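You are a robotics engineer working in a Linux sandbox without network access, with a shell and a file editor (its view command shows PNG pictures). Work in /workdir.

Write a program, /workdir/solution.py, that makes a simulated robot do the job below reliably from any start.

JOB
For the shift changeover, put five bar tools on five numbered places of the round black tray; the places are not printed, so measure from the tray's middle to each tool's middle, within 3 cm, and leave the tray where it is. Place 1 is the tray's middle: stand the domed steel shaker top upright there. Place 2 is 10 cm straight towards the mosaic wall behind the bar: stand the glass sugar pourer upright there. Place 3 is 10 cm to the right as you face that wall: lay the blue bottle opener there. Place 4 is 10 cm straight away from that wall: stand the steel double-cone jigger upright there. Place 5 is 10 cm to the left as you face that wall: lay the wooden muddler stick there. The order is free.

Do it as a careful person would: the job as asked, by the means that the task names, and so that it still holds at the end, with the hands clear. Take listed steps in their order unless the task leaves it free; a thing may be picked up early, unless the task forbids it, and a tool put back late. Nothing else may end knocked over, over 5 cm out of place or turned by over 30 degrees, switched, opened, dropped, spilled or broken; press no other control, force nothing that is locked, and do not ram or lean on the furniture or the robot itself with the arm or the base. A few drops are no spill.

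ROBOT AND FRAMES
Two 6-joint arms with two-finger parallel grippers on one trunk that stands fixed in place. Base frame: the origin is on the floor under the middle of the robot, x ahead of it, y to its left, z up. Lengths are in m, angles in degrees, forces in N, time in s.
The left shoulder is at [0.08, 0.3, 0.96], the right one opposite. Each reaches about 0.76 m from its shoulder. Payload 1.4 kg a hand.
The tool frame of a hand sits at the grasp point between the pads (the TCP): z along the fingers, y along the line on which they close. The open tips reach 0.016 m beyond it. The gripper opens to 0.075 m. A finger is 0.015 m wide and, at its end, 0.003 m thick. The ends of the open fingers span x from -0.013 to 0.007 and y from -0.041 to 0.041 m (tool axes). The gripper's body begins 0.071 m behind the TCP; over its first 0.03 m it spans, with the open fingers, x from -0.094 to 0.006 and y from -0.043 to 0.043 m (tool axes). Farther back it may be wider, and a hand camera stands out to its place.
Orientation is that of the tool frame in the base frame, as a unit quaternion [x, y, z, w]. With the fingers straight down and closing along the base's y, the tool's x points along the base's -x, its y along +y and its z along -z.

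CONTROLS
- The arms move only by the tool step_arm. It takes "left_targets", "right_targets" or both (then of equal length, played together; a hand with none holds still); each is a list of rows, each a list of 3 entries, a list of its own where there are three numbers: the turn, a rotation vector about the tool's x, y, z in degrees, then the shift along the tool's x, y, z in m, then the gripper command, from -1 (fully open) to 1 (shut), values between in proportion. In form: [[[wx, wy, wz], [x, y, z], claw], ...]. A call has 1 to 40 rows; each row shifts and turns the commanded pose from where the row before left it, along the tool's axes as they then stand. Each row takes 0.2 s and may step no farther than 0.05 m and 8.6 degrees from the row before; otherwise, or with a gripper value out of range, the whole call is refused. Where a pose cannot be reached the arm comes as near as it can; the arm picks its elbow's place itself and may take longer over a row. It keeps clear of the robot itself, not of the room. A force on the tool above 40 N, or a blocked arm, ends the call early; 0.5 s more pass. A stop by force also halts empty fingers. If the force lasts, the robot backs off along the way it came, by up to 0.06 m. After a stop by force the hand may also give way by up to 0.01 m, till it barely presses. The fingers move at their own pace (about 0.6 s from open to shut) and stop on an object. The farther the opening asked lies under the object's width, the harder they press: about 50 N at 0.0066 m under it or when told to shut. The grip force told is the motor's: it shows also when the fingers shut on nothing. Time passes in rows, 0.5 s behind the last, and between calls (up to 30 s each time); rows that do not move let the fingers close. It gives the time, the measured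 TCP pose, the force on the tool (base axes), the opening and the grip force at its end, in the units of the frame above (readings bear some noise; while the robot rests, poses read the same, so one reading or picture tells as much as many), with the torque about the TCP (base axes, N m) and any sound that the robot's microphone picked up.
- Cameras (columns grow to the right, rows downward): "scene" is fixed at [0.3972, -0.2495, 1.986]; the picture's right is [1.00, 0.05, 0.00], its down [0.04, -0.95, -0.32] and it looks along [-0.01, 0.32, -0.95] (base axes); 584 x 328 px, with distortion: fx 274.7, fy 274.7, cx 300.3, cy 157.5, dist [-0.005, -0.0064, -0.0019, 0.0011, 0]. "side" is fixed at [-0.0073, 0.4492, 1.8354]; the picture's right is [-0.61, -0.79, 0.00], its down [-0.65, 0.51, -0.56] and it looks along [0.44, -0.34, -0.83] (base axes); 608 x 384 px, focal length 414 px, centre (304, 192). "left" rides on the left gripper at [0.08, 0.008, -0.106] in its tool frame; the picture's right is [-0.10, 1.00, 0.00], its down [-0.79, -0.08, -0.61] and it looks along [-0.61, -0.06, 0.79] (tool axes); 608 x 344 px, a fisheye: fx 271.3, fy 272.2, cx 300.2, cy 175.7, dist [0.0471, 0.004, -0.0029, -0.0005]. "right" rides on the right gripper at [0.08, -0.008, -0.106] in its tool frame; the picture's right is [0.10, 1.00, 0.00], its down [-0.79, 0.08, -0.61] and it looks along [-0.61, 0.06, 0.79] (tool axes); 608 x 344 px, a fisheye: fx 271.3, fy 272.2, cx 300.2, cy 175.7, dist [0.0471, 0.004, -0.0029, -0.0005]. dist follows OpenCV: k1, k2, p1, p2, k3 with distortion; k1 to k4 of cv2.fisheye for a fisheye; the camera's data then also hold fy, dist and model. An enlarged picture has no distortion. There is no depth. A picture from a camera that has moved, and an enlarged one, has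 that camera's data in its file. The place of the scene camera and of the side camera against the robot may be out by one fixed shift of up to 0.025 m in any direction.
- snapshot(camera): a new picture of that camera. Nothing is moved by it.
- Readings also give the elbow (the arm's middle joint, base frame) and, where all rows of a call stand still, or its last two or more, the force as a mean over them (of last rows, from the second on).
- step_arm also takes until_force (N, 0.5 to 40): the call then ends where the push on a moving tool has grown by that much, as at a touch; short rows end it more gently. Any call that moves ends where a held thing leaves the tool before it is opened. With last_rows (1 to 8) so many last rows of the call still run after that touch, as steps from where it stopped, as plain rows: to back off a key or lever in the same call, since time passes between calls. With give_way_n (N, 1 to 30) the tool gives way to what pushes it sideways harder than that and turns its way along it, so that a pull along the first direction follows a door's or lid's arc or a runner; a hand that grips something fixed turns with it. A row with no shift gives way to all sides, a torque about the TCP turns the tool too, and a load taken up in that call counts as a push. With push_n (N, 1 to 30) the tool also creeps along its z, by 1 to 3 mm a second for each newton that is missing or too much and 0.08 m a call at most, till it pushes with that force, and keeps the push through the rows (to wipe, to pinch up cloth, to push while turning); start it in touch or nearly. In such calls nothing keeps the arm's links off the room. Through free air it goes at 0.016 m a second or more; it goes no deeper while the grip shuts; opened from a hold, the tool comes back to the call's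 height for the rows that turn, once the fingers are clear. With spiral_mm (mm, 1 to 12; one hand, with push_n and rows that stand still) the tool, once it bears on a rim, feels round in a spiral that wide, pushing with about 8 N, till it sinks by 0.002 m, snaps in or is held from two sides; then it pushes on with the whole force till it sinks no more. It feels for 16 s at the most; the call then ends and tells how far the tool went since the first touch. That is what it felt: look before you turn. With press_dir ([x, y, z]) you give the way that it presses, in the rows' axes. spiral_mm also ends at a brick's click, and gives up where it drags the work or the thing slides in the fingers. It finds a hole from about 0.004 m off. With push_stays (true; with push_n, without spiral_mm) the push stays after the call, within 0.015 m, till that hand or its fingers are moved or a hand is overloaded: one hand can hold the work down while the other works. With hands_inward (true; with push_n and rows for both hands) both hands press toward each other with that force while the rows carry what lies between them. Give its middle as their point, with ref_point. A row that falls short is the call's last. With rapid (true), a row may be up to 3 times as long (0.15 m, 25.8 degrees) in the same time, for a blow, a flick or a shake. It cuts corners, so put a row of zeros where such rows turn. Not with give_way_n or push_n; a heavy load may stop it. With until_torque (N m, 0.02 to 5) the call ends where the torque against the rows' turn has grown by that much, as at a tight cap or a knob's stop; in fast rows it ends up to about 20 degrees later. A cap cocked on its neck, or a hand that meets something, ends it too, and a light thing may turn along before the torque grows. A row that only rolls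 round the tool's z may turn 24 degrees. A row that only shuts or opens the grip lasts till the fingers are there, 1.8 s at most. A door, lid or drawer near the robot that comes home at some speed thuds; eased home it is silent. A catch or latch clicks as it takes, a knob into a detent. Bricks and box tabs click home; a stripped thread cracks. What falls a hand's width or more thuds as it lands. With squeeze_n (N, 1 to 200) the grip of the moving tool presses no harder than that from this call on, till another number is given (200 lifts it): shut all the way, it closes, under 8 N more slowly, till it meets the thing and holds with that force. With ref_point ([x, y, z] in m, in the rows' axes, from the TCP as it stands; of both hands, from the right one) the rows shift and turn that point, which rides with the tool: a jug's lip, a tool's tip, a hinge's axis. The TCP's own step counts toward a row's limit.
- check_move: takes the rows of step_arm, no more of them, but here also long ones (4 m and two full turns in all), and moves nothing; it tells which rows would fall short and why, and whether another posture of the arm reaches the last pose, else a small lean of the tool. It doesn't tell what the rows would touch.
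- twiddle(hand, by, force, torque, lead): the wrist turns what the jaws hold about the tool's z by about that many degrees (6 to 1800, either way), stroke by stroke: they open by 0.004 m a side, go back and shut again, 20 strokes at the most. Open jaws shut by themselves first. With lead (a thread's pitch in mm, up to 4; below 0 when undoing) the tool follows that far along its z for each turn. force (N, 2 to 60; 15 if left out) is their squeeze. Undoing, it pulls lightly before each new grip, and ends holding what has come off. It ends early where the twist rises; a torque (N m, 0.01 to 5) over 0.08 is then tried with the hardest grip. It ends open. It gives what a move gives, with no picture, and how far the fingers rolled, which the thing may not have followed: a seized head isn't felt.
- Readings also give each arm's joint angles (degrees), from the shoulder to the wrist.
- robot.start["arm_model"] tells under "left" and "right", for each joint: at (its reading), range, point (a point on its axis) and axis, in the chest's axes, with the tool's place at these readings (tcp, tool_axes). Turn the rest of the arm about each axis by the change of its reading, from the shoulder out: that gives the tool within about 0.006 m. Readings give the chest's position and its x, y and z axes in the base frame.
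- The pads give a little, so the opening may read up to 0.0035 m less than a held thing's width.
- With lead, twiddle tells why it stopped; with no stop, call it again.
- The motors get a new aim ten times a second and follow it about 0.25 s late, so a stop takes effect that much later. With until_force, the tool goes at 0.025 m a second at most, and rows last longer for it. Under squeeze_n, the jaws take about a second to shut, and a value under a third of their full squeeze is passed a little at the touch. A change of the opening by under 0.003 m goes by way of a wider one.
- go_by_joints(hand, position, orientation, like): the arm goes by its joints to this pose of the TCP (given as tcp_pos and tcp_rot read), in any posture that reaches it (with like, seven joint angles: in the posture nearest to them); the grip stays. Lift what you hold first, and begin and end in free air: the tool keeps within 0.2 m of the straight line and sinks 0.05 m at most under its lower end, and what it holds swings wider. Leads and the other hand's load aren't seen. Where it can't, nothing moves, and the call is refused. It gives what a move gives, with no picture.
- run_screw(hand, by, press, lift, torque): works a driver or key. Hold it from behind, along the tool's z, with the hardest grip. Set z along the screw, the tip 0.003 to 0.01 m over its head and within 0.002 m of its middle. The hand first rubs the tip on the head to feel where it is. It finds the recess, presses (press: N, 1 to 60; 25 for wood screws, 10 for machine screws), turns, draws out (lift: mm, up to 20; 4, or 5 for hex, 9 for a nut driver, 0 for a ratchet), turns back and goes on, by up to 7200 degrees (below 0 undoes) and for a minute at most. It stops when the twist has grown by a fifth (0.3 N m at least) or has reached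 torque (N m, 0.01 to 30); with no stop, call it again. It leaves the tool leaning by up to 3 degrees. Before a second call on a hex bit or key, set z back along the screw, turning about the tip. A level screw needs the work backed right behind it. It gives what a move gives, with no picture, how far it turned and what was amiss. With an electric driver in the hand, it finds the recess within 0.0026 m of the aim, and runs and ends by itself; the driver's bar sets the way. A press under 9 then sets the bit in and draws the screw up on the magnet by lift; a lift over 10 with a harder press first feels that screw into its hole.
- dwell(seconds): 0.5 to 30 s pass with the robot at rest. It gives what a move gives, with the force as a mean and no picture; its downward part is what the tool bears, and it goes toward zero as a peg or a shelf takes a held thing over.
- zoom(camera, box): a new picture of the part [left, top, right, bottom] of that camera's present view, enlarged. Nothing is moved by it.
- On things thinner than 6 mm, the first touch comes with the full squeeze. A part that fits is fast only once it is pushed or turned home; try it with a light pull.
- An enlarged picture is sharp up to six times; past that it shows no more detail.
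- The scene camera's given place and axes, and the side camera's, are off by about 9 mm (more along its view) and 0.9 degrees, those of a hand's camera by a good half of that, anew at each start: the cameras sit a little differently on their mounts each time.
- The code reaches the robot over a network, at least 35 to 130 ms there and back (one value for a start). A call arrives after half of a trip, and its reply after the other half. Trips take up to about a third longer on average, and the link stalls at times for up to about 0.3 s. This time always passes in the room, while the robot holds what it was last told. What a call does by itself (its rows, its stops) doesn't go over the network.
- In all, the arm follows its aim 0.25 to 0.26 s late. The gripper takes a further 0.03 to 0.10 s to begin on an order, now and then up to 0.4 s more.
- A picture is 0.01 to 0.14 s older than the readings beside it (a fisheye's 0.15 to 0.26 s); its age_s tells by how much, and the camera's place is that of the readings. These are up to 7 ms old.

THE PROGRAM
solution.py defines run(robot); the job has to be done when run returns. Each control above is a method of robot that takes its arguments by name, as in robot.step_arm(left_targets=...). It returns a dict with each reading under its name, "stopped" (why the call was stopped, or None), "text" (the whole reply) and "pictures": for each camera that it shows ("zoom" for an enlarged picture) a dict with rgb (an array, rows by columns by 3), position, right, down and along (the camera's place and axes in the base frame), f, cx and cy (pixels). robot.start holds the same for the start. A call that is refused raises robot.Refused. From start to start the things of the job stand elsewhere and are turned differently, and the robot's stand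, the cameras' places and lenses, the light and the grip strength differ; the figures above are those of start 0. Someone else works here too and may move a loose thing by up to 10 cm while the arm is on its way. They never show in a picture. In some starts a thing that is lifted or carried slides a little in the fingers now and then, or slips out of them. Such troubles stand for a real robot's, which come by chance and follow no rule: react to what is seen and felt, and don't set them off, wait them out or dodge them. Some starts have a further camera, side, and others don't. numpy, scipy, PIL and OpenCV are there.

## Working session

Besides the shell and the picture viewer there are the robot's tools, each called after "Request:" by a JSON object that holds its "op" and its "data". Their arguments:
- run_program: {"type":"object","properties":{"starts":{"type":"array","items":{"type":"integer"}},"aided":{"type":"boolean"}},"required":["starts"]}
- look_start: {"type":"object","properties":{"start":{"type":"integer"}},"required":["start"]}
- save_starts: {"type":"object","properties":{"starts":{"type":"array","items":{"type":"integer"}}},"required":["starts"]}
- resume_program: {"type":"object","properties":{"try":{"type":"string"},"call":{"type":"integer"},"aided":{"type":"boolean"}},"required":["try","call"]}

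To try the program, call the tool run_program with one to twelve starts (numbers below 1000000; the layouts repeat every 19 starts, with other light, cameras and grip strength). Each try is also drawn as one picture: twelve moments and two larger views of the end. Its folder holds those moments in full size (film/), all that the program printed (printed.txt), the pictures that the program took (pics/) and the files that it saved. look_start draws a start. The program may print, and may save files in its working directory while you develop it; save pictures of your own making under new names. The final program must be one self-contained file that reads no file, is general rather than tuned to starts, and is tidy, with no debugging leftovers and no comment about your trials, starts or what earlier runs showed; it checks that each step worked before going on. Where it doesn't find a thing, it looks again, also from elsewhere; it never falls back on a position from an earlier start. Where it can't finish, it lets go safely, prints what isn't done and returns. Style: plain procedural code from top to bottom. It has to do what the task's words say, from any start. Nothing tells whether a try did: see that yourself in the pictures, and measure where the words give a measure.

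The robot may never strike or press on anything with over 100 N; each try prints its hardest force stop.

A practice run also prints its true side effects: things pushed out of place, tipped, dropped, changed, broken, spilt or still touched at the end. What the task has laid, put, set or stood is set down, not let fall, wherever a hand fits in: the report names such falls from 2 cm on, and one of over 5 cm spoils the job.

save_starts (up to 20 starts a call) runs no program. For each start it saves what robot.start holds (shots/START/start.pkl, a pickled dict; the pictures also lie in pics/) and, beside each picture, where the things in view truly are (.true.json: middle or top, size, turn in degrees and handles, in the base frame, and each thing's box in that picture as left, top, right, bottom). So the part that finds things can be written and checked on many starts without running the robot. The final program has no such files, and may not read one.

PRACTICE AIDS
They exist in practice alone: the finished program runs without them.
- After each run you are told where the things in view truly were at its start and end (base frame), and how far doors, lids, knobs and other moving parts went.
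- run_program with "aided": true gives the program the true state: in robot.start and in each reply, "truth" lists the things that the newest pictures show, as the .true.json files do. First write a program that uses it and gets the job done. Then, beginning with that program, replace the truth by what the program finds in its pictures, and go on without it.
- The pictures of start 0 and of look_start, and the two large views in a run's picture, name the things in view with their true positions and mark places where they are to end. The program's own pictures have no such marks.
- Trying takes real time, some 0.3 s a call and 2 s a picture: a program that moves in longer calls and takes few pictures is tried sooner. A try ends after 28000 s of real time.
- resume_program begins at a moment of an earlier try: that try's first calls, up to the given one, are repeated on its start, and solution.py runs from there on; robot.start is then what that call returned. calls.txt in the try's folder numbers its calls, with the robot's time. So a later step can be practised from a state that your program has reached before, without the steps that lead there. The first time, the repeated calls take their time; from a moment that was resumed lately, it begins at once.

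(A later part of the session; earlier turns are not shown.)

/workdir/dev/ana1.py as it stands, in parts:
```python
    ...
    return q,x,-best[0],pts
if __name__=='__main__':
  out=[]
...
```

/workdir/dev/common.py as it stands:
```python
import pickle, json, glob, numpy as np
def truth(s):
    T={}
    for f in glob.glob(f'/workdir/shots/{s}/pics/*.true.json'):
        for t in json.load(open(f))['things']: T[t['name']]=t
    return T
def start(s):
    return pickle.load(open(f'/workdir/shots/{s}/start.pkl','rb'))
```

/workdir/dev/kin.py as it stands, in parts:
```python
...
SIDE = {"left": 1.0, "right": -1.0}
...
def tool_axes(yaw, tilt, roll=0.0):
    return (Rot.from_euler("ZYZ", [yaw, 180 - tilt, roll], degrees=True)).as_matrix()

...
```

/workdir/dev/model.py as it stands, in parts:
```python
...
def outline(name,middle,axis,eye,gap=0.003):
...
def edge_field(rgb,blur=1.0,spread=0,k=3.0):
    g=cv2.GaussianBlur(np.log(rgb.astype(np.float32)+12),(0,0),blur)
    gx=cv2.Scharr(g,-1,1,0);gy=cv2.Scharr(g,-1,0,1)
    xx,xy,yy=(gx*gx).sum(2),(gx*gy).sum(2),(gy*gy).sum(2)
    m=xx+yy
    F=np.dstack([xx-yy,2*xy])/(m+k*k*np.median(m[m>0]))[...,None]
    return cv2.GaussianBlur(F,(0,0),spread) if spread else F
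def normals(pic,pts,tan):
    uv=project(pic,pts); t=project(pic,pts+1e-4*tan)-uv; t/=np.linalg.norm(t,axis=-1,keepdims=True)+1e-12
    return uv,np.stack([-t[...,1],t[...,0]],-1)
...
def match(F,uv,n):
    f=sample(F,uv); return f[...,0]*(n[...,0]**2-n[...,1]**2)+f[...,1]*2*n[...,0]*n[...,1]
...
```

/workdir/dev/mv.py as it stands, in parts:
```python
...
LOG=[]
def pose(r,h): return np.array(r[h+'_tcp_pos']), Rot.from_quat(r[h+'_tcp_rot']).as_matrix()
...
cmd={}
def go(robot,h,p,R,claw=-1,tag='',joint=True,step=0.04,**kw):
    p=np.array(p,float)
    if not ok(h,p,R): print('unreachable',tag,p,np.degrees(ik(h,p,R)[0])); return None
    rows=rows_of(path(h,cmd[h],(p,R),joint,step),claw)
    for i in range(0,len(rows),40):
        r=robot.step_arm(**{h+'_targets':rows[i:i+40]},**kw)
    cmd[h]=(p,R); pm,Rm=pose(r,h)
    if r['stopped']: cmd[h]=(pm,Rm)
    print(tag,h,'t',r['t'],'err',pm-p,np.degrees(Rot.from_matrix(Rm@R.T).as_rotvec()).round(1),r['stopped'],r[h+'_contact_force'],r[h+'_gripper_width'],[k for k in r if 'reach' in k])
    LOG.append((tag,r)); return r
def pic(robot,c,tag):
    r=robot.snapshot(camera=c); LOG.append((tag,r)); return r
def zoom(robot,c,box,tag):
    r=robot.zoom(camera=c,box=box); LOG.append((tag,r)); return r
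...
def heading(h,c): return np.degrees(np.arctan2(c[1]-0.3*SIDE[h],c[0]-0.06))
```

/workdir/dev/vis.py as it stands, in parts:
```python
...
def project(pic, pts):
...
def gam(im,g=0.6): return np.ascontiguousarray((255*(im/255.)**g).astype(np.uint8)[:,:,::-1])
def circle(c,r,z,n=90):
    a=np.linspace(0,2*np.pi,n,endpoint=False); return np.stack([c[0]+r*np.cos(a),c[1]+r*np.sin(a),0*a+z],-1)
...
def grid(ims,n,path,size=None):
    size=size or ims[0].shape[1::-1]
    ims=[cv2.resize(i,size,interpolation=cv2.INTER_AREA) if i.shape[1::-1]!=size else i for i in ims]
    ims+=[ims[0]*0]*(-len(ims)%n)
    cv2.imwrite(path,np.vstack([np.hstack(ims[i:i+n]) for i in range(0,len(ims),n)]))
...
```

```bash
cd /workdir
cd dev; sed -i "s/^    print(tag,h,'t'/    if VERBOSE: print(tag,h,'t'/; s/^LOG=\[\]/LOG=[]; VERBOSE=False/" mv.py
python3 - <<'EOF'
src=open('vis.py').read()
proj=src[:src.index('def gam')]
open('proj.py','w').write(proj)
EOF
cat > explore3.py <<'EOF'
def tiles(pic):
    h,w=pic['rgb'].shape[:2]
    m=1000/pic['f']; bw,bh=int(w/m),int(h/m)
    X,Y=np.meshgrid(np.arange(0.33,0.88,0.02),np.arange(-0.62,0.80,0.02))
    uv=project(pic,np.stack([X.ravel(),Y.ravel(),0*X.ravel()+0.95],-1))
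    uv=uv[(uv>0).all(1)&(uv<[w,h]).all(1)]
    boxes=[]
    while len(uv):
        top=int(min(uv[:,1].min(),h-bh)); row=uv[uv[:,1]<=top+bh-3] if top<h-bh else uv
        left=int(min(row[:,0].min(),w-bw))
        for l in range(left,int(row[:,0].max())+1,bw-4):
            l=min(l,w-bw); boxes.append([l,top,l+bw,top+bh])
        uv=uv[uv[:,1]>top+bh-3] if top<h-bh else uv[:0]
    return boxes
def run(robot):
    T={t['name']:np.array(t['centre']) for t in robot.start['truth']}
    LOG.append(('start',robot.start))
    for h in SIDE:
        cmd[h]=pose(robot.start,h); s=SIDE[h]
        go(robot,h,[cmd[h][0][0],cmd[h][0][1],1.025],cmd[h][1],joint=False)
        go(robot,h,[0.085,0.58*s,1.12],tool_axes(85*s,25))
    p=pic(robot,'scene','park')['pictures']['scene']
    B=tiles(p)
    for b in B: zoom(robot,'scene',b,'tile')
    print(len(B))
    for h in SIDE:
        s=SIDE[h]; yaw=heading(h,T['round tray']); far=np.hypot(*(T['round tray'][:2]-[0.06,0.3*s]))
        for k,(dy,r,z,tilt,roll) in enumerate([(30*s,0.33,1.10,22,20*s),(0,max(0.30,far-0.19),1.10,25,0),(0,max(0.33,far-0.22),1.13,32,-25*s)]):
            a=np.radians(yaw+dy); r=min(r,0.42)
            p=[0.06+r*np.cos(a),0.3*s+r*np.sin(a),z]
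            if go(robot,h,p,tool_axes(yaw+dy,tilt,roll),tag='mv'):
                LOG.append(('dwell',robot.dwell(seconds=0.5))); pic(robot,h,f'cal {h} {k}')
        go(robot,h,[0.085,0.58*s,1.12],tool_axes(85*s,25))
    pickle.dump(LOG,open('log.pkl','wb'))
EOF
cat kin.py proj.py mv.py explore3.py > ../solution.py
```

```text
(no output)
```

Request:
{"op": "run_program", "data": {"starts": [0,2,4,10,11,17], "aided": true}}

```text
start 0: the program ran to its end; ended at 37 s after 31 calls; force stops 0; side effects: none; picture: runs/006_start0/film.png
truly, at the start (base frame, m): shaker top middle [0.401, -0.261, 0.946], turned 151.0 degrees; round tray middle [0.527, 0.028, 0.912], turned -90.0 degrees; sugar pourer middle [0.514, -0.212, 0.967], turned 91.0 degrees; bottle opener middle [0.499, -0.364, 0.912], turned 0.0 degrees; jigger middle [0.499, 0.541, 0.944], turned -11.0 degrees; muddler middle [0.521, 0.391, 0.914], turned 0.0 degrees
truly, at the end (base frame, m): shaker top middle [0.401, -0.261, 0.946], turned 151.0 degrees; round tray middle [0.527, 0.028, 0.912], turned -90.0 degrees; sugar pourer middle [0.514, -0.212, 0.967], turned 91.0 degrees; bottle opener middle [0.499, -0.364, 0.912], turned 0.0 degrees; jigger middle [0.499, 0.541, 0.944], turned -11.0 degrees; muddler middle [0.521, 0.391, 0.914], turned 0.0 degrees
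6

start 2: the program ran to its end; ended at 39 s after 31 calls; force stops 0; side effects: none; picture: runs/006_start2/film.png
truly, at the start (base frame, m): shaker top middle [0.507, -0.153, 0.946], turned 44.0 degrees; round tray middle [0.476, 0.127, 0.912], turned -90.0 degrees; sugar pourer middle [0.649, -0.229, 0.967], turned -172.0 degrees; bottle opener middle [0.528, -0.409, 0.912], turned 0.0 degrees; jigger middle [0.622, 0.547, 0.944], turned -95.0 degrees; muddler middle [0.561, 0.379, 0.914], turned 0.0 degrees
truly, at the end (base frame, m): shaker top middle [0.507, -0.153, 0.946], turned 44.0 degrees; round tray middle [0.476, 0.127, 0.912], turned -90.0 degrees; sugar pourer middle [0.649, -0.229, 0.967], turned -172.0 degrees; bottle opener middle [0.528, -0.409, 0.912], turned 0.0 degrees; jigger middle [0.622, 0.547, 0.944], turned -95.0 degrees; muddler middle [0.561, 0.379, 0.914], turned 0.0 degrees
6

start 4: the program ran to its end; ended at 38 s after 31 calls; force stops 0; side effects: none; picture: runs/006_start4/film.png
truly, at the start (base frame, m): shaker top middle [0.458, -0.048, 0.946], turned -98.0 degrees; round tray middle [0.54, 0.275, 0.912], turned -90.0 degrees; sugar pourer middle [0.669, -0.069, 0.967], turned -29.0 degrees; bottle opener middle [0.463, -0.207, 0.912], turned 0.0 degrees; jigger middle [0.545, 0.681, 0.944], turned 86.0 degrees; muddler middle [0.426, 0.575, 0.914], turned 0.0 degrees
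truly, at the end (base frame, m): shaker top middle [0.458, -0.048, 0.946], turned -98.0 degrees; round tray middle [0.54, 0.275, 0.912], turned -90.0 degrees; sugar pourer middle [0.669, -0.069, 0.967], turned -29.0 degrees; bottle opener middle [0.463, -0.207, 0.912], turned 0.0 degrees; jigger middle [0.545, 0.681, 0.944], turned 86.0 degrees; muddler middle [0.426, 0.575, 0.914], turned 0.0 degrees
6

start 10: the program ran to its end; ended at 38 s after 31 calls; force stops 0; side effects: none; picture: runs/006_start10/film.png
truly, at the start (base frame, m): shaker top middle [0.487, -0.367, 0.946], turned 179.0 degrees; round tray middle [0.566, -0.102, 0.912], turned -90.0 degrees; sugar pourer middle [0.662, -0.473, 0.967], turned -59.0 degrees; bottle opener middle [0.495, -0.472, 0.912], turned 0.0 degrees; jigger middle [0.647, 0.296, 0.944], turned 102.0 degrees; muddler middle [0.602, 0.15, 0.914], turned 0.0 degrees
truly, at the end (base frame, m): shaker top middle [0.487, -0.367, 0.946], turned 179.0 degrees; round tray middle [0.566, -0.102, 0.912], turned -90.0 degrees; sugar pourer middle [0.662, -0.473, 0.967], turned -59.0 degrees; bottle opener middle [0.495, -0.472, 0.912], turned 0.0 degrees; jigger middle [0.647, 0.296, 0.944], turned 102.0 degrees; muddler middle [0.602, 0.15, 0.914], turned 0.0 degrees
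6

start 11: the program ran to its end; ended at 38 s after 29 calls; force stops 0; side effects: none; picture: runs/006_start11/film.png
truly, at the start (base frame, m): shaker top middle [0.62, -0.224, 0.946], turned -67.0 degrees; round tray middle [0.623, 0.049, 0.912], turned -90.0 degrees; sugar pourer middle [0.803, -0.208, 0.967], turned -176.0 degrees; bottle opener middle [0.742, -0.368, 0.912], turned 0.0 degrees; jigger middle [0.704, 0.514, 0.944], turned 105.0 degrees; muddler middle [0.635, 0.341, 0.914], turned 0.0 degrees
truly, at the end (base frame, m): shaker top middle [0.62, -0.224, 0.946], turned -67.0 degrees; round tray middle [0.623, 0.049, 0.912], turned -90.0 degrees; sugar pourer middle [0.803, -0.208, 0.967], turned -176.0 degrees; bottle opener middle [0.742, -0.368, 0.912], turned 0.0 degrees; jigger middle [0.704, 0.514, 0.944], turned 105.0 degrees; muddler middle [0.635, 0.341, 0.914], turned 0.0 degrees
unreachable  [0.3971 0.3002 1.025 ] [-0.23646194 26.59333252 61.16803601 92.12363948  0.4582574   0.33695095]
unreachable  [ 0.3976 -0.3032  1.025 ] [-0.33087876 26.60883125 61.12355584 92.0364466  -0.34244302 -0.33156958]
6

start 17: the program ran to its end; ended at 38 s after 30 calls; force stops 0; side effects: none; picture: runs/006_start17/film.png
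truly, at the start (base frame, m): shaker top middle [0.42, -0.11, 0.946], turned -90.0 degrees; round tray middle [0.483, 0.123, 0.912], turned -90.0 degrees; sugar pourer middle [0.677, -0.182, 0.967], turned -35.0 degrees; bottle opener middle [0.545, -0.186, 0.912], turned 0.0 degrees; jigger middle [0.501, 0.59, 0.944], turned 116.0 degrees; muddler middle [0.478, 0.368, 0.914], turned 0.0 degrees
truly, at the end (base frame, m): shaker top middle [0.42, -0.11, 0.946], turned -90.0 degrees; round tray middle [0.483, 0.123, 0.912], turned -90.0 degrees; sugar pourer middle [0.677, -0.182, 0.967], turned -35.0 degrees; bottle opener middle [0.545, -0.186, 0.912], turned 0.0 degrees; jigger middle [0.501, 0.59, 0.944], turned 116.0 degrees; muddler middle [0.478, 0.368, 0.914], turned 0.0 degrees
5
```

```bash
ls /workdir/runs; df -h /workdir | tail -1; du -sh /workdir/runs
```

```text
002_start11
003_start4
004_start3
005_start11
005_start14
005_start6
006_start0
006_start10
006_start11
006_start17
006_start2
006_start4
/dev/vda        252G  1.7G   80G   3% /
235M	/workdir/runs
```

```bash
cd /workdir/dev; sed -i 's/cmd\[h\]\[0\]\[1\],1.025\]/cmd[h][0][1],max(0.995,cmd[h][0][2])]/' explore3.py; sed -i 's/    print(len(B))//' explore3.py; cat kin.py proj.py mv.py explore3.py > ../solution.py
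```

```text
(no output)
```

Request:
{"op": "run_program", "data": {"starts": [20,22,24,25,26,27,28,31,32,33,34,35], "aided": true}}

```text
start 20: the program ran to its end; ended at 38 s after 33 calls; force stops 0; side effects: none; picture: runs/007_start20/film.png
truly, at the start (base frame, m): shaker top middle [0.505, -0.155, 0.946], turned -44.0 degrees; round tray middle [0.485, 0.106, 0.912], turned -90.0 degrees; sugar pourer middle [0.734, -0.088, 0.967], turned -174.0 degrees; bottle opener middle [0.529, -0.372, 0.912], turned 0.0 degrees; jigger middle [0.454, 0.34, 0.944], turned 107.0 degrees; muddler middle [0.604, 0.37, 0.914], turned 0.0 degrees
truly, at the end (base frame, m): shaker top middle [0.505, -0.155, 0.946], turned -44.0 degrees; round tray middle [0.485, 0.106, 0.912], turned -90.0 degrees; sugar pourer middle [0.734, -0.088, 0.967], turned -174.0 degrees; bottle opener middle [0.529, -0.372, 0.912], turned 0.0 degrees; jigger middle [0.454, 0.34, 0.944], turned 107.0 degrees; muddler middle [0.604, 0.37, 0.914], turned 0.0 degrees

start 22: the program ran to its end; ended at 38 s after 30 calls; force stops 0; side effects: none; picture: runs/007_start22/film.png
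truly, at the start (base frame, m): shaker top middle [0.408, -0.197, 0.946], turned -145.0 degrees; round tray middle [0.513, 0.081, 0.912], turned -90.0 degrees; sugar pourer middle [0.649, -0.158, 0.967], turned 103.0 degrees; bottle opener middle [0.485, -0.369, 0.912], turned 0.0 degrees; jigger middle [0.464, 0.424, 0.944], turned 88.0 degrees; muddler middle [0.558, 0.308, 0.914], turned 0.0 degrees
truly, at the end (base frame, m): shaker top middle [0.408, -0.197, 0.946], turned -145.0 degrees; round tray middle [0.513, 0.081, 0.912], turned -90.0 degrees; sugar pourer middle [0.649, -0.158, 0.967], turned 103.0 degrees; bottle opener middle [0.485, -0.369, 0.912], turned 0.0 degrees; jigger middle [0.464, 0.424, 0.944], turned 88.0 degrees; muddler middle [0.558, 0.308, 0.914], turned 0.0 degrees
unreachable  [0.304  0.3026 1.0331] [ 0.25144451  4.84623622 87.41618261 88.07934548  0.45986393  0.25007297]

start 24: the program ran to its end; ended at 39 s after 32 calls; force stops 0; side effects: none; picture: runs/007_start24/film.png
truly, at the start (base frame, m): shaker top middle [0.476, -0.11, 0.946], turned -84.0 degrees; round tray middle [0.542, 0.144, 0.912], turned -90.0 degrees; sugar pourer middle [0.622, -0.251, 0.967], turned 143.0 degrees; bottle opener middle [0.513, -0.373, 0.912], turned 0.0 degrees; jigger middle [0.582, 0.558, 0.944], turned 58.0 degrees; muddler middle [0.592, 0.391, 0.914], turned 0.0 degrees
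truly, at the end (base frame, m): shaker top middle [0.476, -0.11, 0.946], turned -84.0 degrees; round tray middle [0.542, 0.144, 0.912], turned -90.0 degrees; sugar pourer middle [0.622, -0.251, 0.967], turned 143.0 degrees; bottle opener middle [0.513, -0.373, 0.912], turned 0.0 degrees; jigger middle [0.582, 0.558, 0.944], turned 58.0 degrees; muddler middle [0.592, 0.391, 0.914], turned 0.0 degrees

start 25: the program ran to its end; ended at 39 s after 33 calls; force stops 0; side effects: none; picture: runs/007_start25/film.png
truly, at the start (base frame, m): shaker top middle [0.48, -0.21, 0.946], turned 12.0 degrees; round tray middle [0.549, 0.041, 0.912], turned -90.0 degrees; sugar pourer middle [0.695, -0.248, 0.967], turned -65.0 degrees; bottle opener middle [0.499, -0.439, 0.912], turned 0.0 degrees; jigger middle [0.545, 0.431, 0.944], turned 59.0 degrees; muddler middle [0.572, 0.246, 0.914], turned 0.0 degrees
truly, at the end (base frame, m): shaker top middle [0.48, -0.21, 0.946], turned 12.0 degrees; round tray middle [0.549, 0.041, 0.912], turned -90.0 degrees; sugar pourer middle [0.695, -0.248, 0.967], turned -65.0 degrees; bottle opener middle [0.499, -0.439, 0.912], turned 0.0 degrees; jigger middle [0.545, 0.431, 0.944], turned 59.0 degrees; muddler middle [0.572, 0.246, 0.914], turned 0.0 degrees

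start 26: the program ran to its end; ended at 40 s after 32 calls; force stops 0; side effects: none; picture: runs/007_start26/film.png
truly, at the start (base frame, m): shaker top middle [0.425, -0.195, 0.946], turned 168.0 degrees; round tray middle [0.61, 0.071, 0.912], turned -90.0 degrees; sugar pourer middle [0.641, -0.188, 0.967], turned 122.0 degrees; bottle opener middle [0.476, -0.412, 0.912], turned 0.0 degrees; jigger middle [0.482, 0.442, 0.944], turned 74.0 degrees; muddler middle [0.526, 0.384, 0.914], turned 0.0 degrees
truly, at the end (base frame, m): shaker top middle [0.425, -0.195, 0.946], turned 168.0 degrees; round tray middle [0.61, 0.071, 0.912], turned -90.0 degrees; sugar pourer middle [0.641, -0.188, 0.967], turned 122.0 degrees; bottle opener middle [0.476, -0.412, 0.912], turned 0.0 degrees; jigger middle [0.482, 0.442, 0.944], turned 74.0 degrees; muddler middle [0.526, 0.384, 0.914], turned 0.0 degrees

start 27: the program ran to its end; ended at 40 s after 31 calls; force stops 0; side effects: none; picture: runs/007_start27/film.png
truly, at the start (base frame, m): shaker top middle [0.491, -0.178, 0.946], turned 10.0 degrees; round tray middle [0.579, 0.058, 0.912], turned -90.0 degrees; sugar pourer middle [0.635, -0.195, 0.967], turned -155.0 degrees; bottle opener middle [0.571, -0.296, 0.912], turned 0.0 degrees; jigger middle [0.596, 0.375, 0.944], turned 64.0 degrees; muddler middle [0.525, 0.291, 0.914], turned 0.0 degrees
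truly, at the end (base frame, m): shaker top middle [0.491, -0.178, 0.946], turned 10.0 degrees; round tray middle [0.579, 0.058, 0.912], turned -90.0 degrees; sugar pourer middle [0.635, -0.195, 0.967], turned -155.0 degrees; bottle opener middle [0.571, -0.296, 0.912], turned 0.0 degrees; jigger middle [0.596, 0.375, 0.944], turned 64.0 degrees; muddler middle [0.525, 0.291, 0.914], turned 0.0 degrees

start 28: the program ran to its end; ended at 40 s after 33 calls; force stops 0; side effects: none; picture: runs/007_start28/film.png
truly, at the start (base frame, m): shaker top middle [0.468, -0.203, 0.946], turned 175.0 degrees; round tray middle [0.498, 0.138, 0.912], turned -90.0 degrees; sugar pourer middle [0.58, -0.159, 0.967], turned 144.0 degrees; bottle opener middle [0.666, -0.265, 0.912], turned 0.0 degrees; jigger middle [0.678, 0.498, 0.944], turned 149.0 degrees; muddler middle [0.646, 0.386, 0.914], turned 0.0 degrees
truly, at the end (base frame, m): shaker top middle [0.468, -0.203, 0.946], turned 175.0 degrees; round tray middle [0.498, 0.138, 0.912], turned -90.0 degrees; sugar pourer middle [0.58, -0.159, 0.967], turned 144.0 degrees; bottle opener middle [0.666, -0.265, 0.912], turned 0.0 degrees; jigger middle [0.678, 0.498, 0.944], turned 149.0 degrees; muddler middle [0.646, 0.386, 0.914], turned 0.0 degrees

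start 31: the program ran to its end; ended at 40 s after 33 calls; force stops 0; side effects: none; picture: runs/007_start31/film.png
truly, at the start (base frame, m): shaker top middle [0.501, -0.206, 0.946], turned 82.0 degrees; round tray middle [0.559, 0.081, 0.912], turned -90.0 degrees; sugar pourer middle [0.666, -0.278, 0.967], turned 109.0 degrees; bottle opener middle [0.546, -0.358, 0.912], turned 0.0 degrees; jigger middle [0.647, 0.526, 0.944], turned 12.0 degrees; muddler middle [0.494, 0.394, 0.914], turned 0.0 degrees
truly, at the end (base frame, m): shaker top middle [0.501, -0.206, 0.946], turned 82.0 degrees; round tray middle [0.559, 0.081, 0.912], turned -90.0 degrees; sugar pourer middle [0.666, -0.278, 0.967], turned 109.0 degrees; bottle opener middle [0.546, -0.358, 0.912], turned 0.0 degrees; jigger middle [0.647, 0.526, 0.944], turned 12.0 degrees; muddler middle [0.494, 0.394, 0.914], turned 0.0 degrees

start 32: the program ran to its end; ended at 39 s after 31 calls; force stops 0; side effects: none; picture: runs/007_start32/film.png
truly, at the start (base frame, m): shaker top middle [0.52, -0.182, 0.946], turned -13.0 degrees; round tray middle [0.572, 0.115, 0.912], turned -90.0 degrees; sugar pourer middle [0.664, -0.169, 0.967], turned 114.0 degrees; bottle opener middle [0.637, -0.271, 0.912], turned 0.0 degrees; jigger middle [0.667, 0.443, 0.944], turned 152.0 degrees; muddler middle [0.651, 0.372, 0.914], turned 0.0 degrees
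truly, at the end (base frame, m): shaker top middle [0.52, -0.182, 0.946], turned -13.0 degrees; round tray middle [0.572, 0.115, 0.912], turned -90.0 degrees; sugar pourer middle [0.664, -0.169, 0.967], turned 114.0 degrees; bottle opener middle [0.637, -0.271, 0.912], turned 0.0 degrees; jigger middle [0.667, 0.443, 0.944], turned 152.0 degrees; muddler middle [0.651, 0.372, 0.914], turned 0.0 degrees

start 33: the program ran to its end; ended at 39 s after 33 calls; force stops 0; side effects: none; picture: runs/007_start33/film.png
truly, at the start (base frame, m): shaker top middle [0.519, -0.158, 0.946], turned 6.0 degrees; round tray middle [0.52, 0.099, 0.912], turned -90.0 degrees; sugar pourer middle [0.674, -0.17, 0.967], turned -56.0 degrees; bottle opener middle [0.612, -0.313, 0.912], turned 0.0 degrees; jigger middle [0.541, 0.52, 0.944], turned 177.0 degrees; muddler middle [0.646, 0.352, 0.914], turned 0.0 degrees
truly, at the end (base frame, m): shaker top middle [0.519, -0.158, 0.946], turned 6.0 degrees; round tray middle [0.52, 0.099, 0.912], turned -90.0 degrees; sugar pourer middle [0.674, -0.17, 0.967], turned -56.0 degrees; bottle opener middle [0.612, -0.313, 0.912], turned 0.0 degrees; jigger middle [0.541, 0.52, 0.944], turned 177.0 degrees; muddler middle [0.646, 0.352, 0.914], turned 0.0 degrees

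start 34: the program ran to its end; ended at 38 s after 31 calls; force stops 0; side effects: none; picture: runs/007_start34/film.png
truly, at the start (base frame, m): shaker top middle [0.416, -0.194, 0.946], turned 82.0 degrees; round tray middle [0.581, 0.088, 0.912], turned -90.0 degrees; sugar pourer middle [0.528, -0.173, 0.967], turned -127.0 degrees; bottle opener middle [0.56, -0.409, 0.912], turned 0.0 degrees; jigger middle [0.489, 0.549, 0.944], turned 97.0 degrees; muddler middle [0.577, 0.31, 0.914], turned 0.0 degrees
truly, at the end (base frame, m): shaker top middle [0.416, -0.194, 0.946], turned 82.0 degrees; round tray middle [0.581, 0.088, 0.912], turned -90.0 degrees; sugar pourer middle [0.528, -0.173, 0.967], turned -127.0 degrees; bottle opener middle [0.56, -0.409, 0.912], turned 0.0 degrees; jigger middle [0.489, 0.549, 0.944], turned 97.0 degrees; muddler middle [0.577, 0.31, 0.914], turned 0.0 degrees

start 35: the program ran to its end; ended at 37 s after 33 calls; force stops 0; side effects: none; picture: runs/007_start35/film.png
truly, at the start (base frame, m): shaker top middle [0.559, -0.339, 0.946], turned -15.0 degrees; round tray middle [0.526, -0.063, 0.912], turned -90.0 degrees; sugar pourer middle [0.68, -0.385, 0.967], turned 120.0 degrees; bottle opener middle [0.51, -0.506, 0.912], turned 0.0 degrees; jigger middle [0.571, 0.346, 0.944], turned -105.0 degrees; muddler middle [0.645, 0.178, 0.914], turned 0.0 degrees
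truly, at the end (base frame, m): shaker top middle [0.559, -0.339, 0.946], turned -15.0 degrees; round tray middle [0.526, -0.063, 0.912], turned -90.0 degrees; sugar pourer middle [0.68, -0.385, 0.967], turned 120.0 degrees; bottle opener middle [0.51, -0.506, 0.912], turned 0.0 degrees; jigger middle [0.571, 0.346, 0.944], turned -105.0 degrees; muddler middle [0.645, 0.178, 0.914], turned 0.0 degrees
```

```bash
cd /workdir
cd dev; cat >> common.py <<'EOF'
def dataset():
    out=[]
    for f in sorted(glob.glob('/workdir/runs/00[67]_start*/log.pkl')):
        out.append((int(f.split('start')[1].split('/')[0]),f))
    return sorted(out)
def load(f):
    L=pickle.load(open(f,'rb')); D=dict(tiles=[],cal=[])
    for t,r in L:
        if 'left_tcp_pos' in r: last=r
        if t=='tile': D['tiles'].append(r['pictures']['zoom'])
        if t=='park': D['scene']=r['pictures']['scene']
        if t=='start': D['start']=r
        if t.startswith('cal'): h=t.split()[1]; D['cal'].append((h,r['pictures'][h],last))
    return D
EOF
cat > mos.py <<'EOF'
from model import *; from vis import *; from common import *
def mosaic(tiles):
    f=tiles[0]['f']; h,w=tiles[0]['rgb'].shape[:2]
    cx=max(t['cx']*f/t['f'] for t in tiles); cy=max(t['cy']*f/t['f'] for t in tiles)
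    W=int(max(cx+(w-t['cx'])*f/t['f'] for t in tiles)); H=int(max(cy+(h-t['cy'])*f/t['f'] for t in tiles))
    rgb=np.zeros((H,W,3),np.uint8); F=np.zeros((H,W,2),np.float32)
    for t in tiles:
        k=f/t['f']; M=np.array([[k,0,cx-k*t['cx']],[0,k,cy-k*t['cy']]])
        m=cv2.warpAffine(np.pad(np.ones((t['rgb'].shape[0]-4,t['rgb'].shape[1]-4),np.uint8),2),M,(W,H),flags=cv2.INTER_NEAREST)>0
        rgb[m]=cv2.warpAffine(t['rgb'],M,(W,H))[m]; F[m]=cv2.warpAffine(edge_field(t['rgb']),M,(W,H))[m]
    return dict(tiles[0],rgb=rgb,F=F,cx=cx,cy=cy)
if __name__=='__main__':
    ims=[]
    for s,f in dataset():
        D=load(f); p=mosaic(D['tiles']); T=truth(s%19)
        row=[]
        for n in ['jigger','shaker top','sugar pourer','bottle opener']:
            u,v=project(p,T[n]['centre']).astype(int)
            row.append(gam(cv2.getRectSubPix(p['rgb'],(150,150),(float(u),float(v)))))
        im=np.hstack(row); cv2.putText(im,str(s),(2,14),0,.5,(0,255,0)); ims.append(im)
    grid(ims,3,'../v/a.png')
EOF
python3 mos.py
```

```text
(no output)
```

View /workdir/v/a.png

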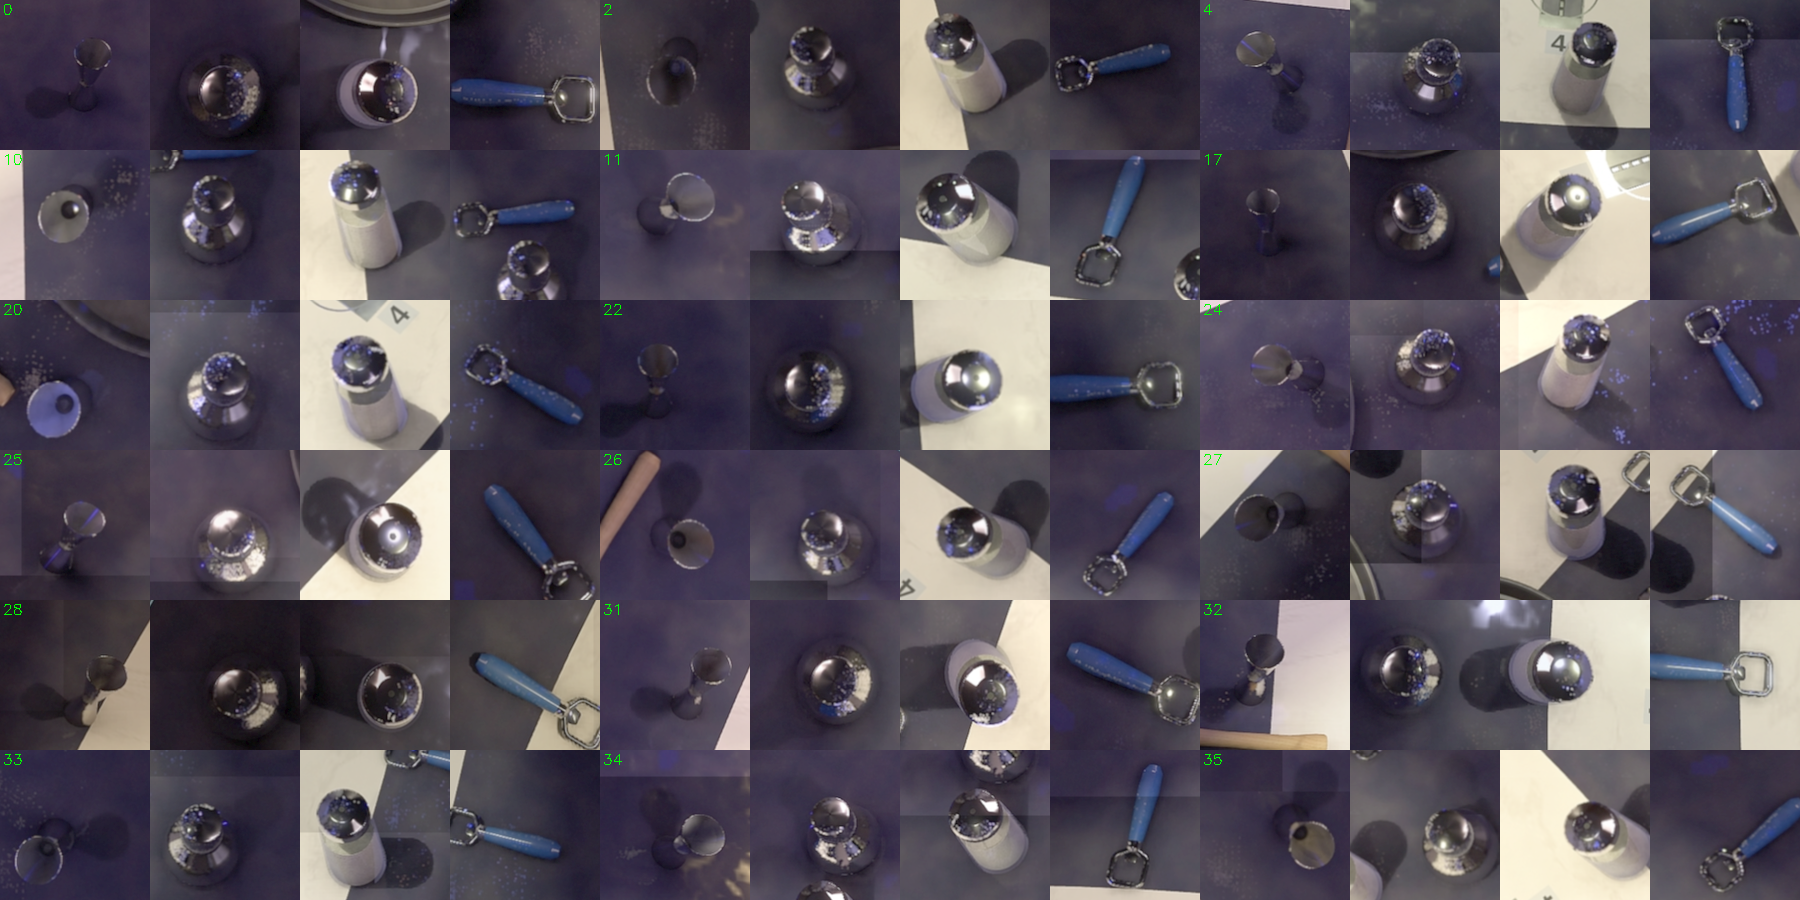

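```bash
cd /workdir/dev; cat > det.py <<'EOF'
from mos import *
import time,sys
MID={'jigger':0.044,'shaker top':0.0465,'sugar pourer':0.0675,'round tray':0.012,'muddler':0.0135,'bottle opener':0.0115}
def score_grid(pic,F,name,axis,z,xr,yr,step,cell,gap):
    k=int(round(cell/step)); off=(np.arange(k)-(k-1)/2)*step
    O=np.stack(np.meshgrid(off,off,[0],indexing='ij'),-1).reshape(-1,1,3).astype(np.float32)
    xs=np.arange(xr[0],xr[1],k*step)+k*step/2; ys=np.arange(yr[0],yr[1],k*step)+k*step/2
    S=np.zeros((len(xs),k,len(ys),k),np.float32)
    for i,x in enumerate(xs):
        for j,y in enumerate(ys):
            c=np.array([x,y,z]); pts,tan=outline(name,c,axis,pic['position'],gap)
            uv,n=normals(pic,pts,tan)
            S[i,:,j,:]=match(F,project(pic,pts+O),n).mean(1).reshape(k,k)
    return S.reshape(len(xs)*k,-1),(xs[:,None]+off).ravel(),(ys[:,None]+off).ravel()
def peaks(S,xs,ys,n,apart):
    S=S.copy(); out=[]
    for _ in range(n):
        i,j=np.unravel_index(S.argmax(),S.shape); out.append((float(S[i,j]),xs[i],ys[j]))
        S[np.hypot(xs[:,None]-xs[i],ys-ys[j])<apart]=-1
    return out
if __name__=='__main__':
  for s,f in dataset():
    D=load(f); p=mosaic(D['tiles']); T=truth(s%19); F=cv2.GaussianBlur(p['F'],(0,0),0.8); t0=time.time()
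    S,xs,ys=score_grid(p,cv2.GaussianBlur(F,(0,0),1.5),'round tray',UP,0.912,(0.35,0.75),(-0.25,0.45),0.003,0.1,0.008)
    pk=peaks(S,xs,ys,2,0.05); off=np.array(pk[0][1:])-T['round tray']['centre'][:2]
    line=f'{s:2d} tray {pk[0][0]:.2f}/{pk[1][0]:.2f} off {(off*1000).round()}'
    for n in ['jigger','shaker top','sugar pourer']:
        S,xs,ys=score_grid(p,F,n,UP,0.9+MID[n],(0.3,0.9),(-0.62,0.8),0.002,0.06,0.004)
        pk=peaks(S,xs,ys,6,0.03); c=np.array(T[n]['centre'][:2])+off
        good=[q for q in pk if np.hypot(*(q[1:]-c))<0.03]; bad=[q for q in pk if np.hypot(*(q[1:]-c))>=0.03]
        near=min(T,key=lambda m:np.hypot(*(np.array(T[m]['centre'][:2])+off-bad[0][1:]))); dn=np.hypot(*(np.array(T[near]['centre'][:2])+off-bad[0][1:]))
        line+=f" | {n[:6]} {good[0][0] if good else 0:.2f} {((good[0][1:]-c)*1000).round() if good else ''} bad {bad[0][0]:.2f} {near[:6] if dn<0.06 else np.round(bad[0][1:],2)}"
    print(line,round(time.time()-t0,1),flush=True)
EOF
python3 det.py
```

```text
 0 tray 0.88/0.26 off [  4. -12.] | jigger 0.40 [12. 10.] bad 0.46 sugar  | shaker 0.46 [-6. -4.] bad 0.35 [ 0.82 -0.27] | sugar  0.74 [-3. -5.] bad 0.43 shaker 8.8
 2 tray 0.80/0.21 off [  4. -15.] | jigger 0.49 [-7.  9.] bad 0.33 [0.32 0.02] | shaker 0.42 [ 4. -5.] bad 0.30 sugar  | sugar  0.59 [ 7. -3.] bad 0.31 sugar  10.4
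 4 tray 0.85/0.25 off [ 9. -5.] | jigger 0.35 [ 5. 10.] bad 0.44 shaker | shaker 0.39 [-2. -5.] bad 0.33 sugar  | sugar  0.58 [ 5. -8.] bad 0.39 [0.54 0.08] 8.2
10 tray 0.79/0.18 off [  7. -14.] | jigger 0.63 [-3.  1.] bad 0.35 jigger | shaker 0.50 [ 3. -2.] bad 0.32 jigger | sugar  0.54 [ 5. -2.] bad 0.29 muddle 8.0
11 tray 0.86/0.23 off [-14. -12.] | jigger 0.47 [-3.  9.] bad 0.42 [0.72 0.33] | shaker 0.55 [ 3. -3.] bad 0.38 sugar  | sugar  0.63 [ 8. -3.] bad 0.34 sugar  8.5
17 tray 0.60/0.30 off [-12.  10.] | jigger 0.37 [ 2. -3.] bad 0.47 bottle | shaker 0.48 [5. 5.] bad 0.36 [ 0.8  -0.14] | sugar  0.52 [-24.  -7.] bad 0.33 [0.32 0.48] 7.9
20 tray 0.85/0.19 off [-8. 24.] | jigger 0.59 [1. 1.] bad 0.35 shaker | shaker 0.45 [ -0. -10.] bad 0.40 sugar  | sugar  0.62 [ 7. -9.] bad 0.39 sugar  8.2
22 tray 0.68/0.22 off [-21.  -8.] | jigger 0.38 [-3. -3.] bad 0.52 shaker | shaker 0.44 [ 4. -4.] bad 0.45 sugar  | sugar  0.60 [ 1. -1.] bad 0.48 shaker 9.1
24 tray 0.66/0.24 off [ 10. -11.] | jigger 0.45 [-11.  -6.] bad 0.42 shaker | shaker 0.47 [ 3. -2.] bad 0.34 sugar  | sugar  0.51 [ 9. -3.] bad 0.34 sugar  8.6
25 tray 0.59/0.27 off [ 12. -13.] | jigger 0.43 [-4. -7.] bad 0.47 sugar  | shaker 0.47 [5. 8.] bad 0.40 [0.86 0.01] | sugar  0.67 [4. 8.] bad 0.42 sugar  9.5
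26 tray 0.71/0.19 off [ 2. 17.] | jigger 0.61 [ 9. -6.] bad 0.50 sugar  | shaker 0.46 [10. -3.] bad 0.46 sugar  | sugar  0.66 [ 8. -4.] bad 0.28 [ 0.61 -0.42] 9.9
27 tray 0.89/0.23 off [ 9. -9.] | jigger 0.56 [-0.  3.] bad 0.42 [ 0.64 -0.13] | shaker 0.50 [-1. -2.] bad 0.37 sugar  | sugar  0.67 [ 1. -3.] bad 0.28 [ 0.48 -0.03] 9.7
28 tray 0.56/0.16 off [24. -8.] | jigger 0.58 [ 2. -3.] bad 0.53 shaker | shaker 0.45 [-2.  0.] bad 0.45 [ 0.89 -0.21] | sugar  0.79 [-3. -2.] bad 0.36 shaker 9.8
31 tray 0.73/0.19 off [17. -2.] | jigger 0.47 [11. -1.] bad 0.49 shaker | shaker 0.44 [-7.  1.] bad 0.50 [ 0.87 -0.21] | sugar  0.62 [-10.   1.] bad 0.46 shaker 9.7
32 tray 0.74/0.16 off [-23.   3.] | jigger 0.53 [ 3. -1.] bad 0.52 sugar  | shaker 0.42 [2. 0.] bad 0.52 [ 0.84 -0.2 ] | sugar  0.68 [-0. -1.] bad 0.38 sugar  9.0
33 tray 0.83/0.21 off [20. 25.] | jigger 0.49 [-0.  2.] bad 0.43 [0.71 0.22] | shaker 0.39 [-0. -4.] bad 0.34 sugar  | sugar  0.59 [ 2. -6.] bad 0.42 [0.32 0.01] 8.2
34 tray 0.67/0.21 off [ 7. 12.] | jigger 0.47 [13. -2.] bad 0.46 sugar  | shaker 0.43 [-4.  3.] bad 0.41 sugar  | sugar  0.67 [-4.  0.] bad 0.40 [0.79 0.07] 7.9
35 tray 0.65/0.24 off [-22.  22.] | jigger 0.62 [ 8. -1.] bad 0.55 shaker | shaker 0.58 [8. 8.] bad 0.49 [ 0.83 -0.05] | sugar  0.58 [ 6. 10.] bad 0.35 [0.41 0.52] 7.4
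```

```bash
cd /workdir/dev; cat > det2.py <<'EOF'
import mos, model
from det import *
def edge_field2(rgb,blur=0.7,pool=1.0,k=2.0):
    g=cv2.GaussianBlur(np.log(rgb.astype(np.float32)+12),(0,0),blur)
    gx=cv2.Scharr(g,-1,1,0);gy=cv2.Scharr(g,-1,0,1)
    xx,xy,yy=[cv2.GaussianBlur(a.sum(2),(0,0),pool) for a in (gx*gx,gx*gy,gy*gy)]
    m=xx+yy
    return np.dstack([xx-yy,2*xy])/(m+k*k*np.median(m))[...,None]
if __name__=='__main__':
  # radial profiles of ring coherence at the top of each thing
  R=np.arange(0.012,0.05,0.001)
  for blur,pool,k in [(0.7,1.0,2),(1.0,1.0,1.5),(1.0,0.01,3)]:
    mos.edge_field=lambda rgb:edge_field2(rgb,blur,pool,k)
    res={}
    for s,f in dataset():
        D=load(f); p=mosaic(D['tiles']); T=truth(s%19); F=p['F']
        for n,z in [('jigger',0.988),('shaker top',0.988),('sugar pourer',1.027)]:
            c=T[n]['centre']
            S,xs,ys=score_grid(p,F,n,UP,0.9+MID[n],(c[0]-0.04,c[0]+0.039),(c[1]-0.04,c[1]+0.039),0.001,0.04,0.002)
            sc,x,y=peaks(S,xs,ys,1,0.03)[0]
            pts,tan=outline(n,np.array([x,y,0.9+MID[n]]),UP,p['position'],0.002); m=match(F,*normals(p,pts,tan))
            hz=np.abs(tan[:,2])<1e-6; parts=[m[hz&(np.abs(pts[:,2]-0.9-MID[n]-h)<1e-4)] for h in SHAPES[n][:,0]]+[m[~hz]]
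            a=np.linspace(0,2*np.pi,90,endpoint=False); tn=np.stack([-np.sin(a),np.cos(a),0*a],-1)
            prof=[match(F,*normals(p,circle((x,y),r,z),tn)).mean() for r in R]
            res.setdefault(n,[]).append((sc,[q.mean() if len(q) else np.nan for q in parts],prof))
    np.set_printoptions(precision=2,suppress=True,linewidth=250)
    print(blur,pool,k)
    for n,v in res.items():
        print(' ',n,'score',np.mean([a[0] for a in v]).round(2),np.min([a[0] for a in v]).round(2),'parts',np.nanmean([a[1] for a in v],0),'min',np.nanmin([a[1] for a in v],0))
        if blur==0.7: print('   prof from 12mm',(100*np.mean([a[2] for a in v],0)).astype(int))
EOF
python3 det2.py 2>/dev/null
```

```text
0.7 1.0 2
  jigger score 0.6 0.44 parts [0.54 0.58 0.68 0.56] min [0.38 0.28 0.43 0.32]
   prof from 12mm [-2 -1  0  4 11 22 36 50 61 67 69 67 60 46 28 14  6  2  0  0  0  0  0  0  0  0  0  0  0  0  0  0 -1 -2 -2 -3 -3 -3 -4]
  shaker top score 0.56 0.47 parts [0.58  nan 0.52 0.37  nan 0.62 0.68 0.57  nan 0.55] min [0.4   nan 0.35 0.03  nan 0.44 0.55 0.4   nan 0.26]
   prof from 12mm [-1  0  1  3  7 14 23 34 43 52 56 56 50 39 28 18 11  8  7  8  9 11 13 13 12 11 10  9  9  8  9 10 11 11 12 12 12 12 12]
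  sugar pourer score 0.75 0.65 parts [0.78 0.54 0.6  0.78 0.77  nan 0.78] min [0.55 0.34 0.26 0.69 0.57  nan 0.53]
   prof from 12mm [33 33 29 22 12  2 -5 -9 -7  2 20 40 56 67 74 77 74 63 48 35 26 20 16 13 10  8  7  5  4  4  4  4  3  2  1  0 -1 -2 -2]
1.0 1.0 1.5
  jigger score 0.6 0.44 parts [0.54 0.58 0.68 0.57] min [0.39 0.22 0.39 0.34]
  shaker top score 0.6 0.49 parts [0.64  nan 0.6  0.42  nan 0.61 0.66 0.59  nan 0.59] min [0.47  nan 0.46 0.07  nan 0.41 0.48 0.4   nan 0.27]
  sugar pourer score 0.77 0.67 parts [0.79 0.58 0.65 0.78 0.79  nan 0.82] min [0.58 0.39 0.34 0.69 0.59  nan 0.55]
1.0 0.01 3
  jigger score 0.55 0.38 parts [0.47 0.59 0.61 0.55] min [0.27 0.34 0.31 0.31]
  shaker top score 0.51 0.42 parts [0.54  nan 0.47 0.4   nan 0.58 0.58 0.52  nan 0.54] min [0.31  nan 0.26 0.04  nan 0.4  0.33 0.38  nan 0.21]
  sugar pourer score 0.65 0.54 parts [0.73 0.4  0.44 0.65 0.63  nan 0.78] min [0.42 0.12 0.07 0.39 0.21  nan 0.62]
```

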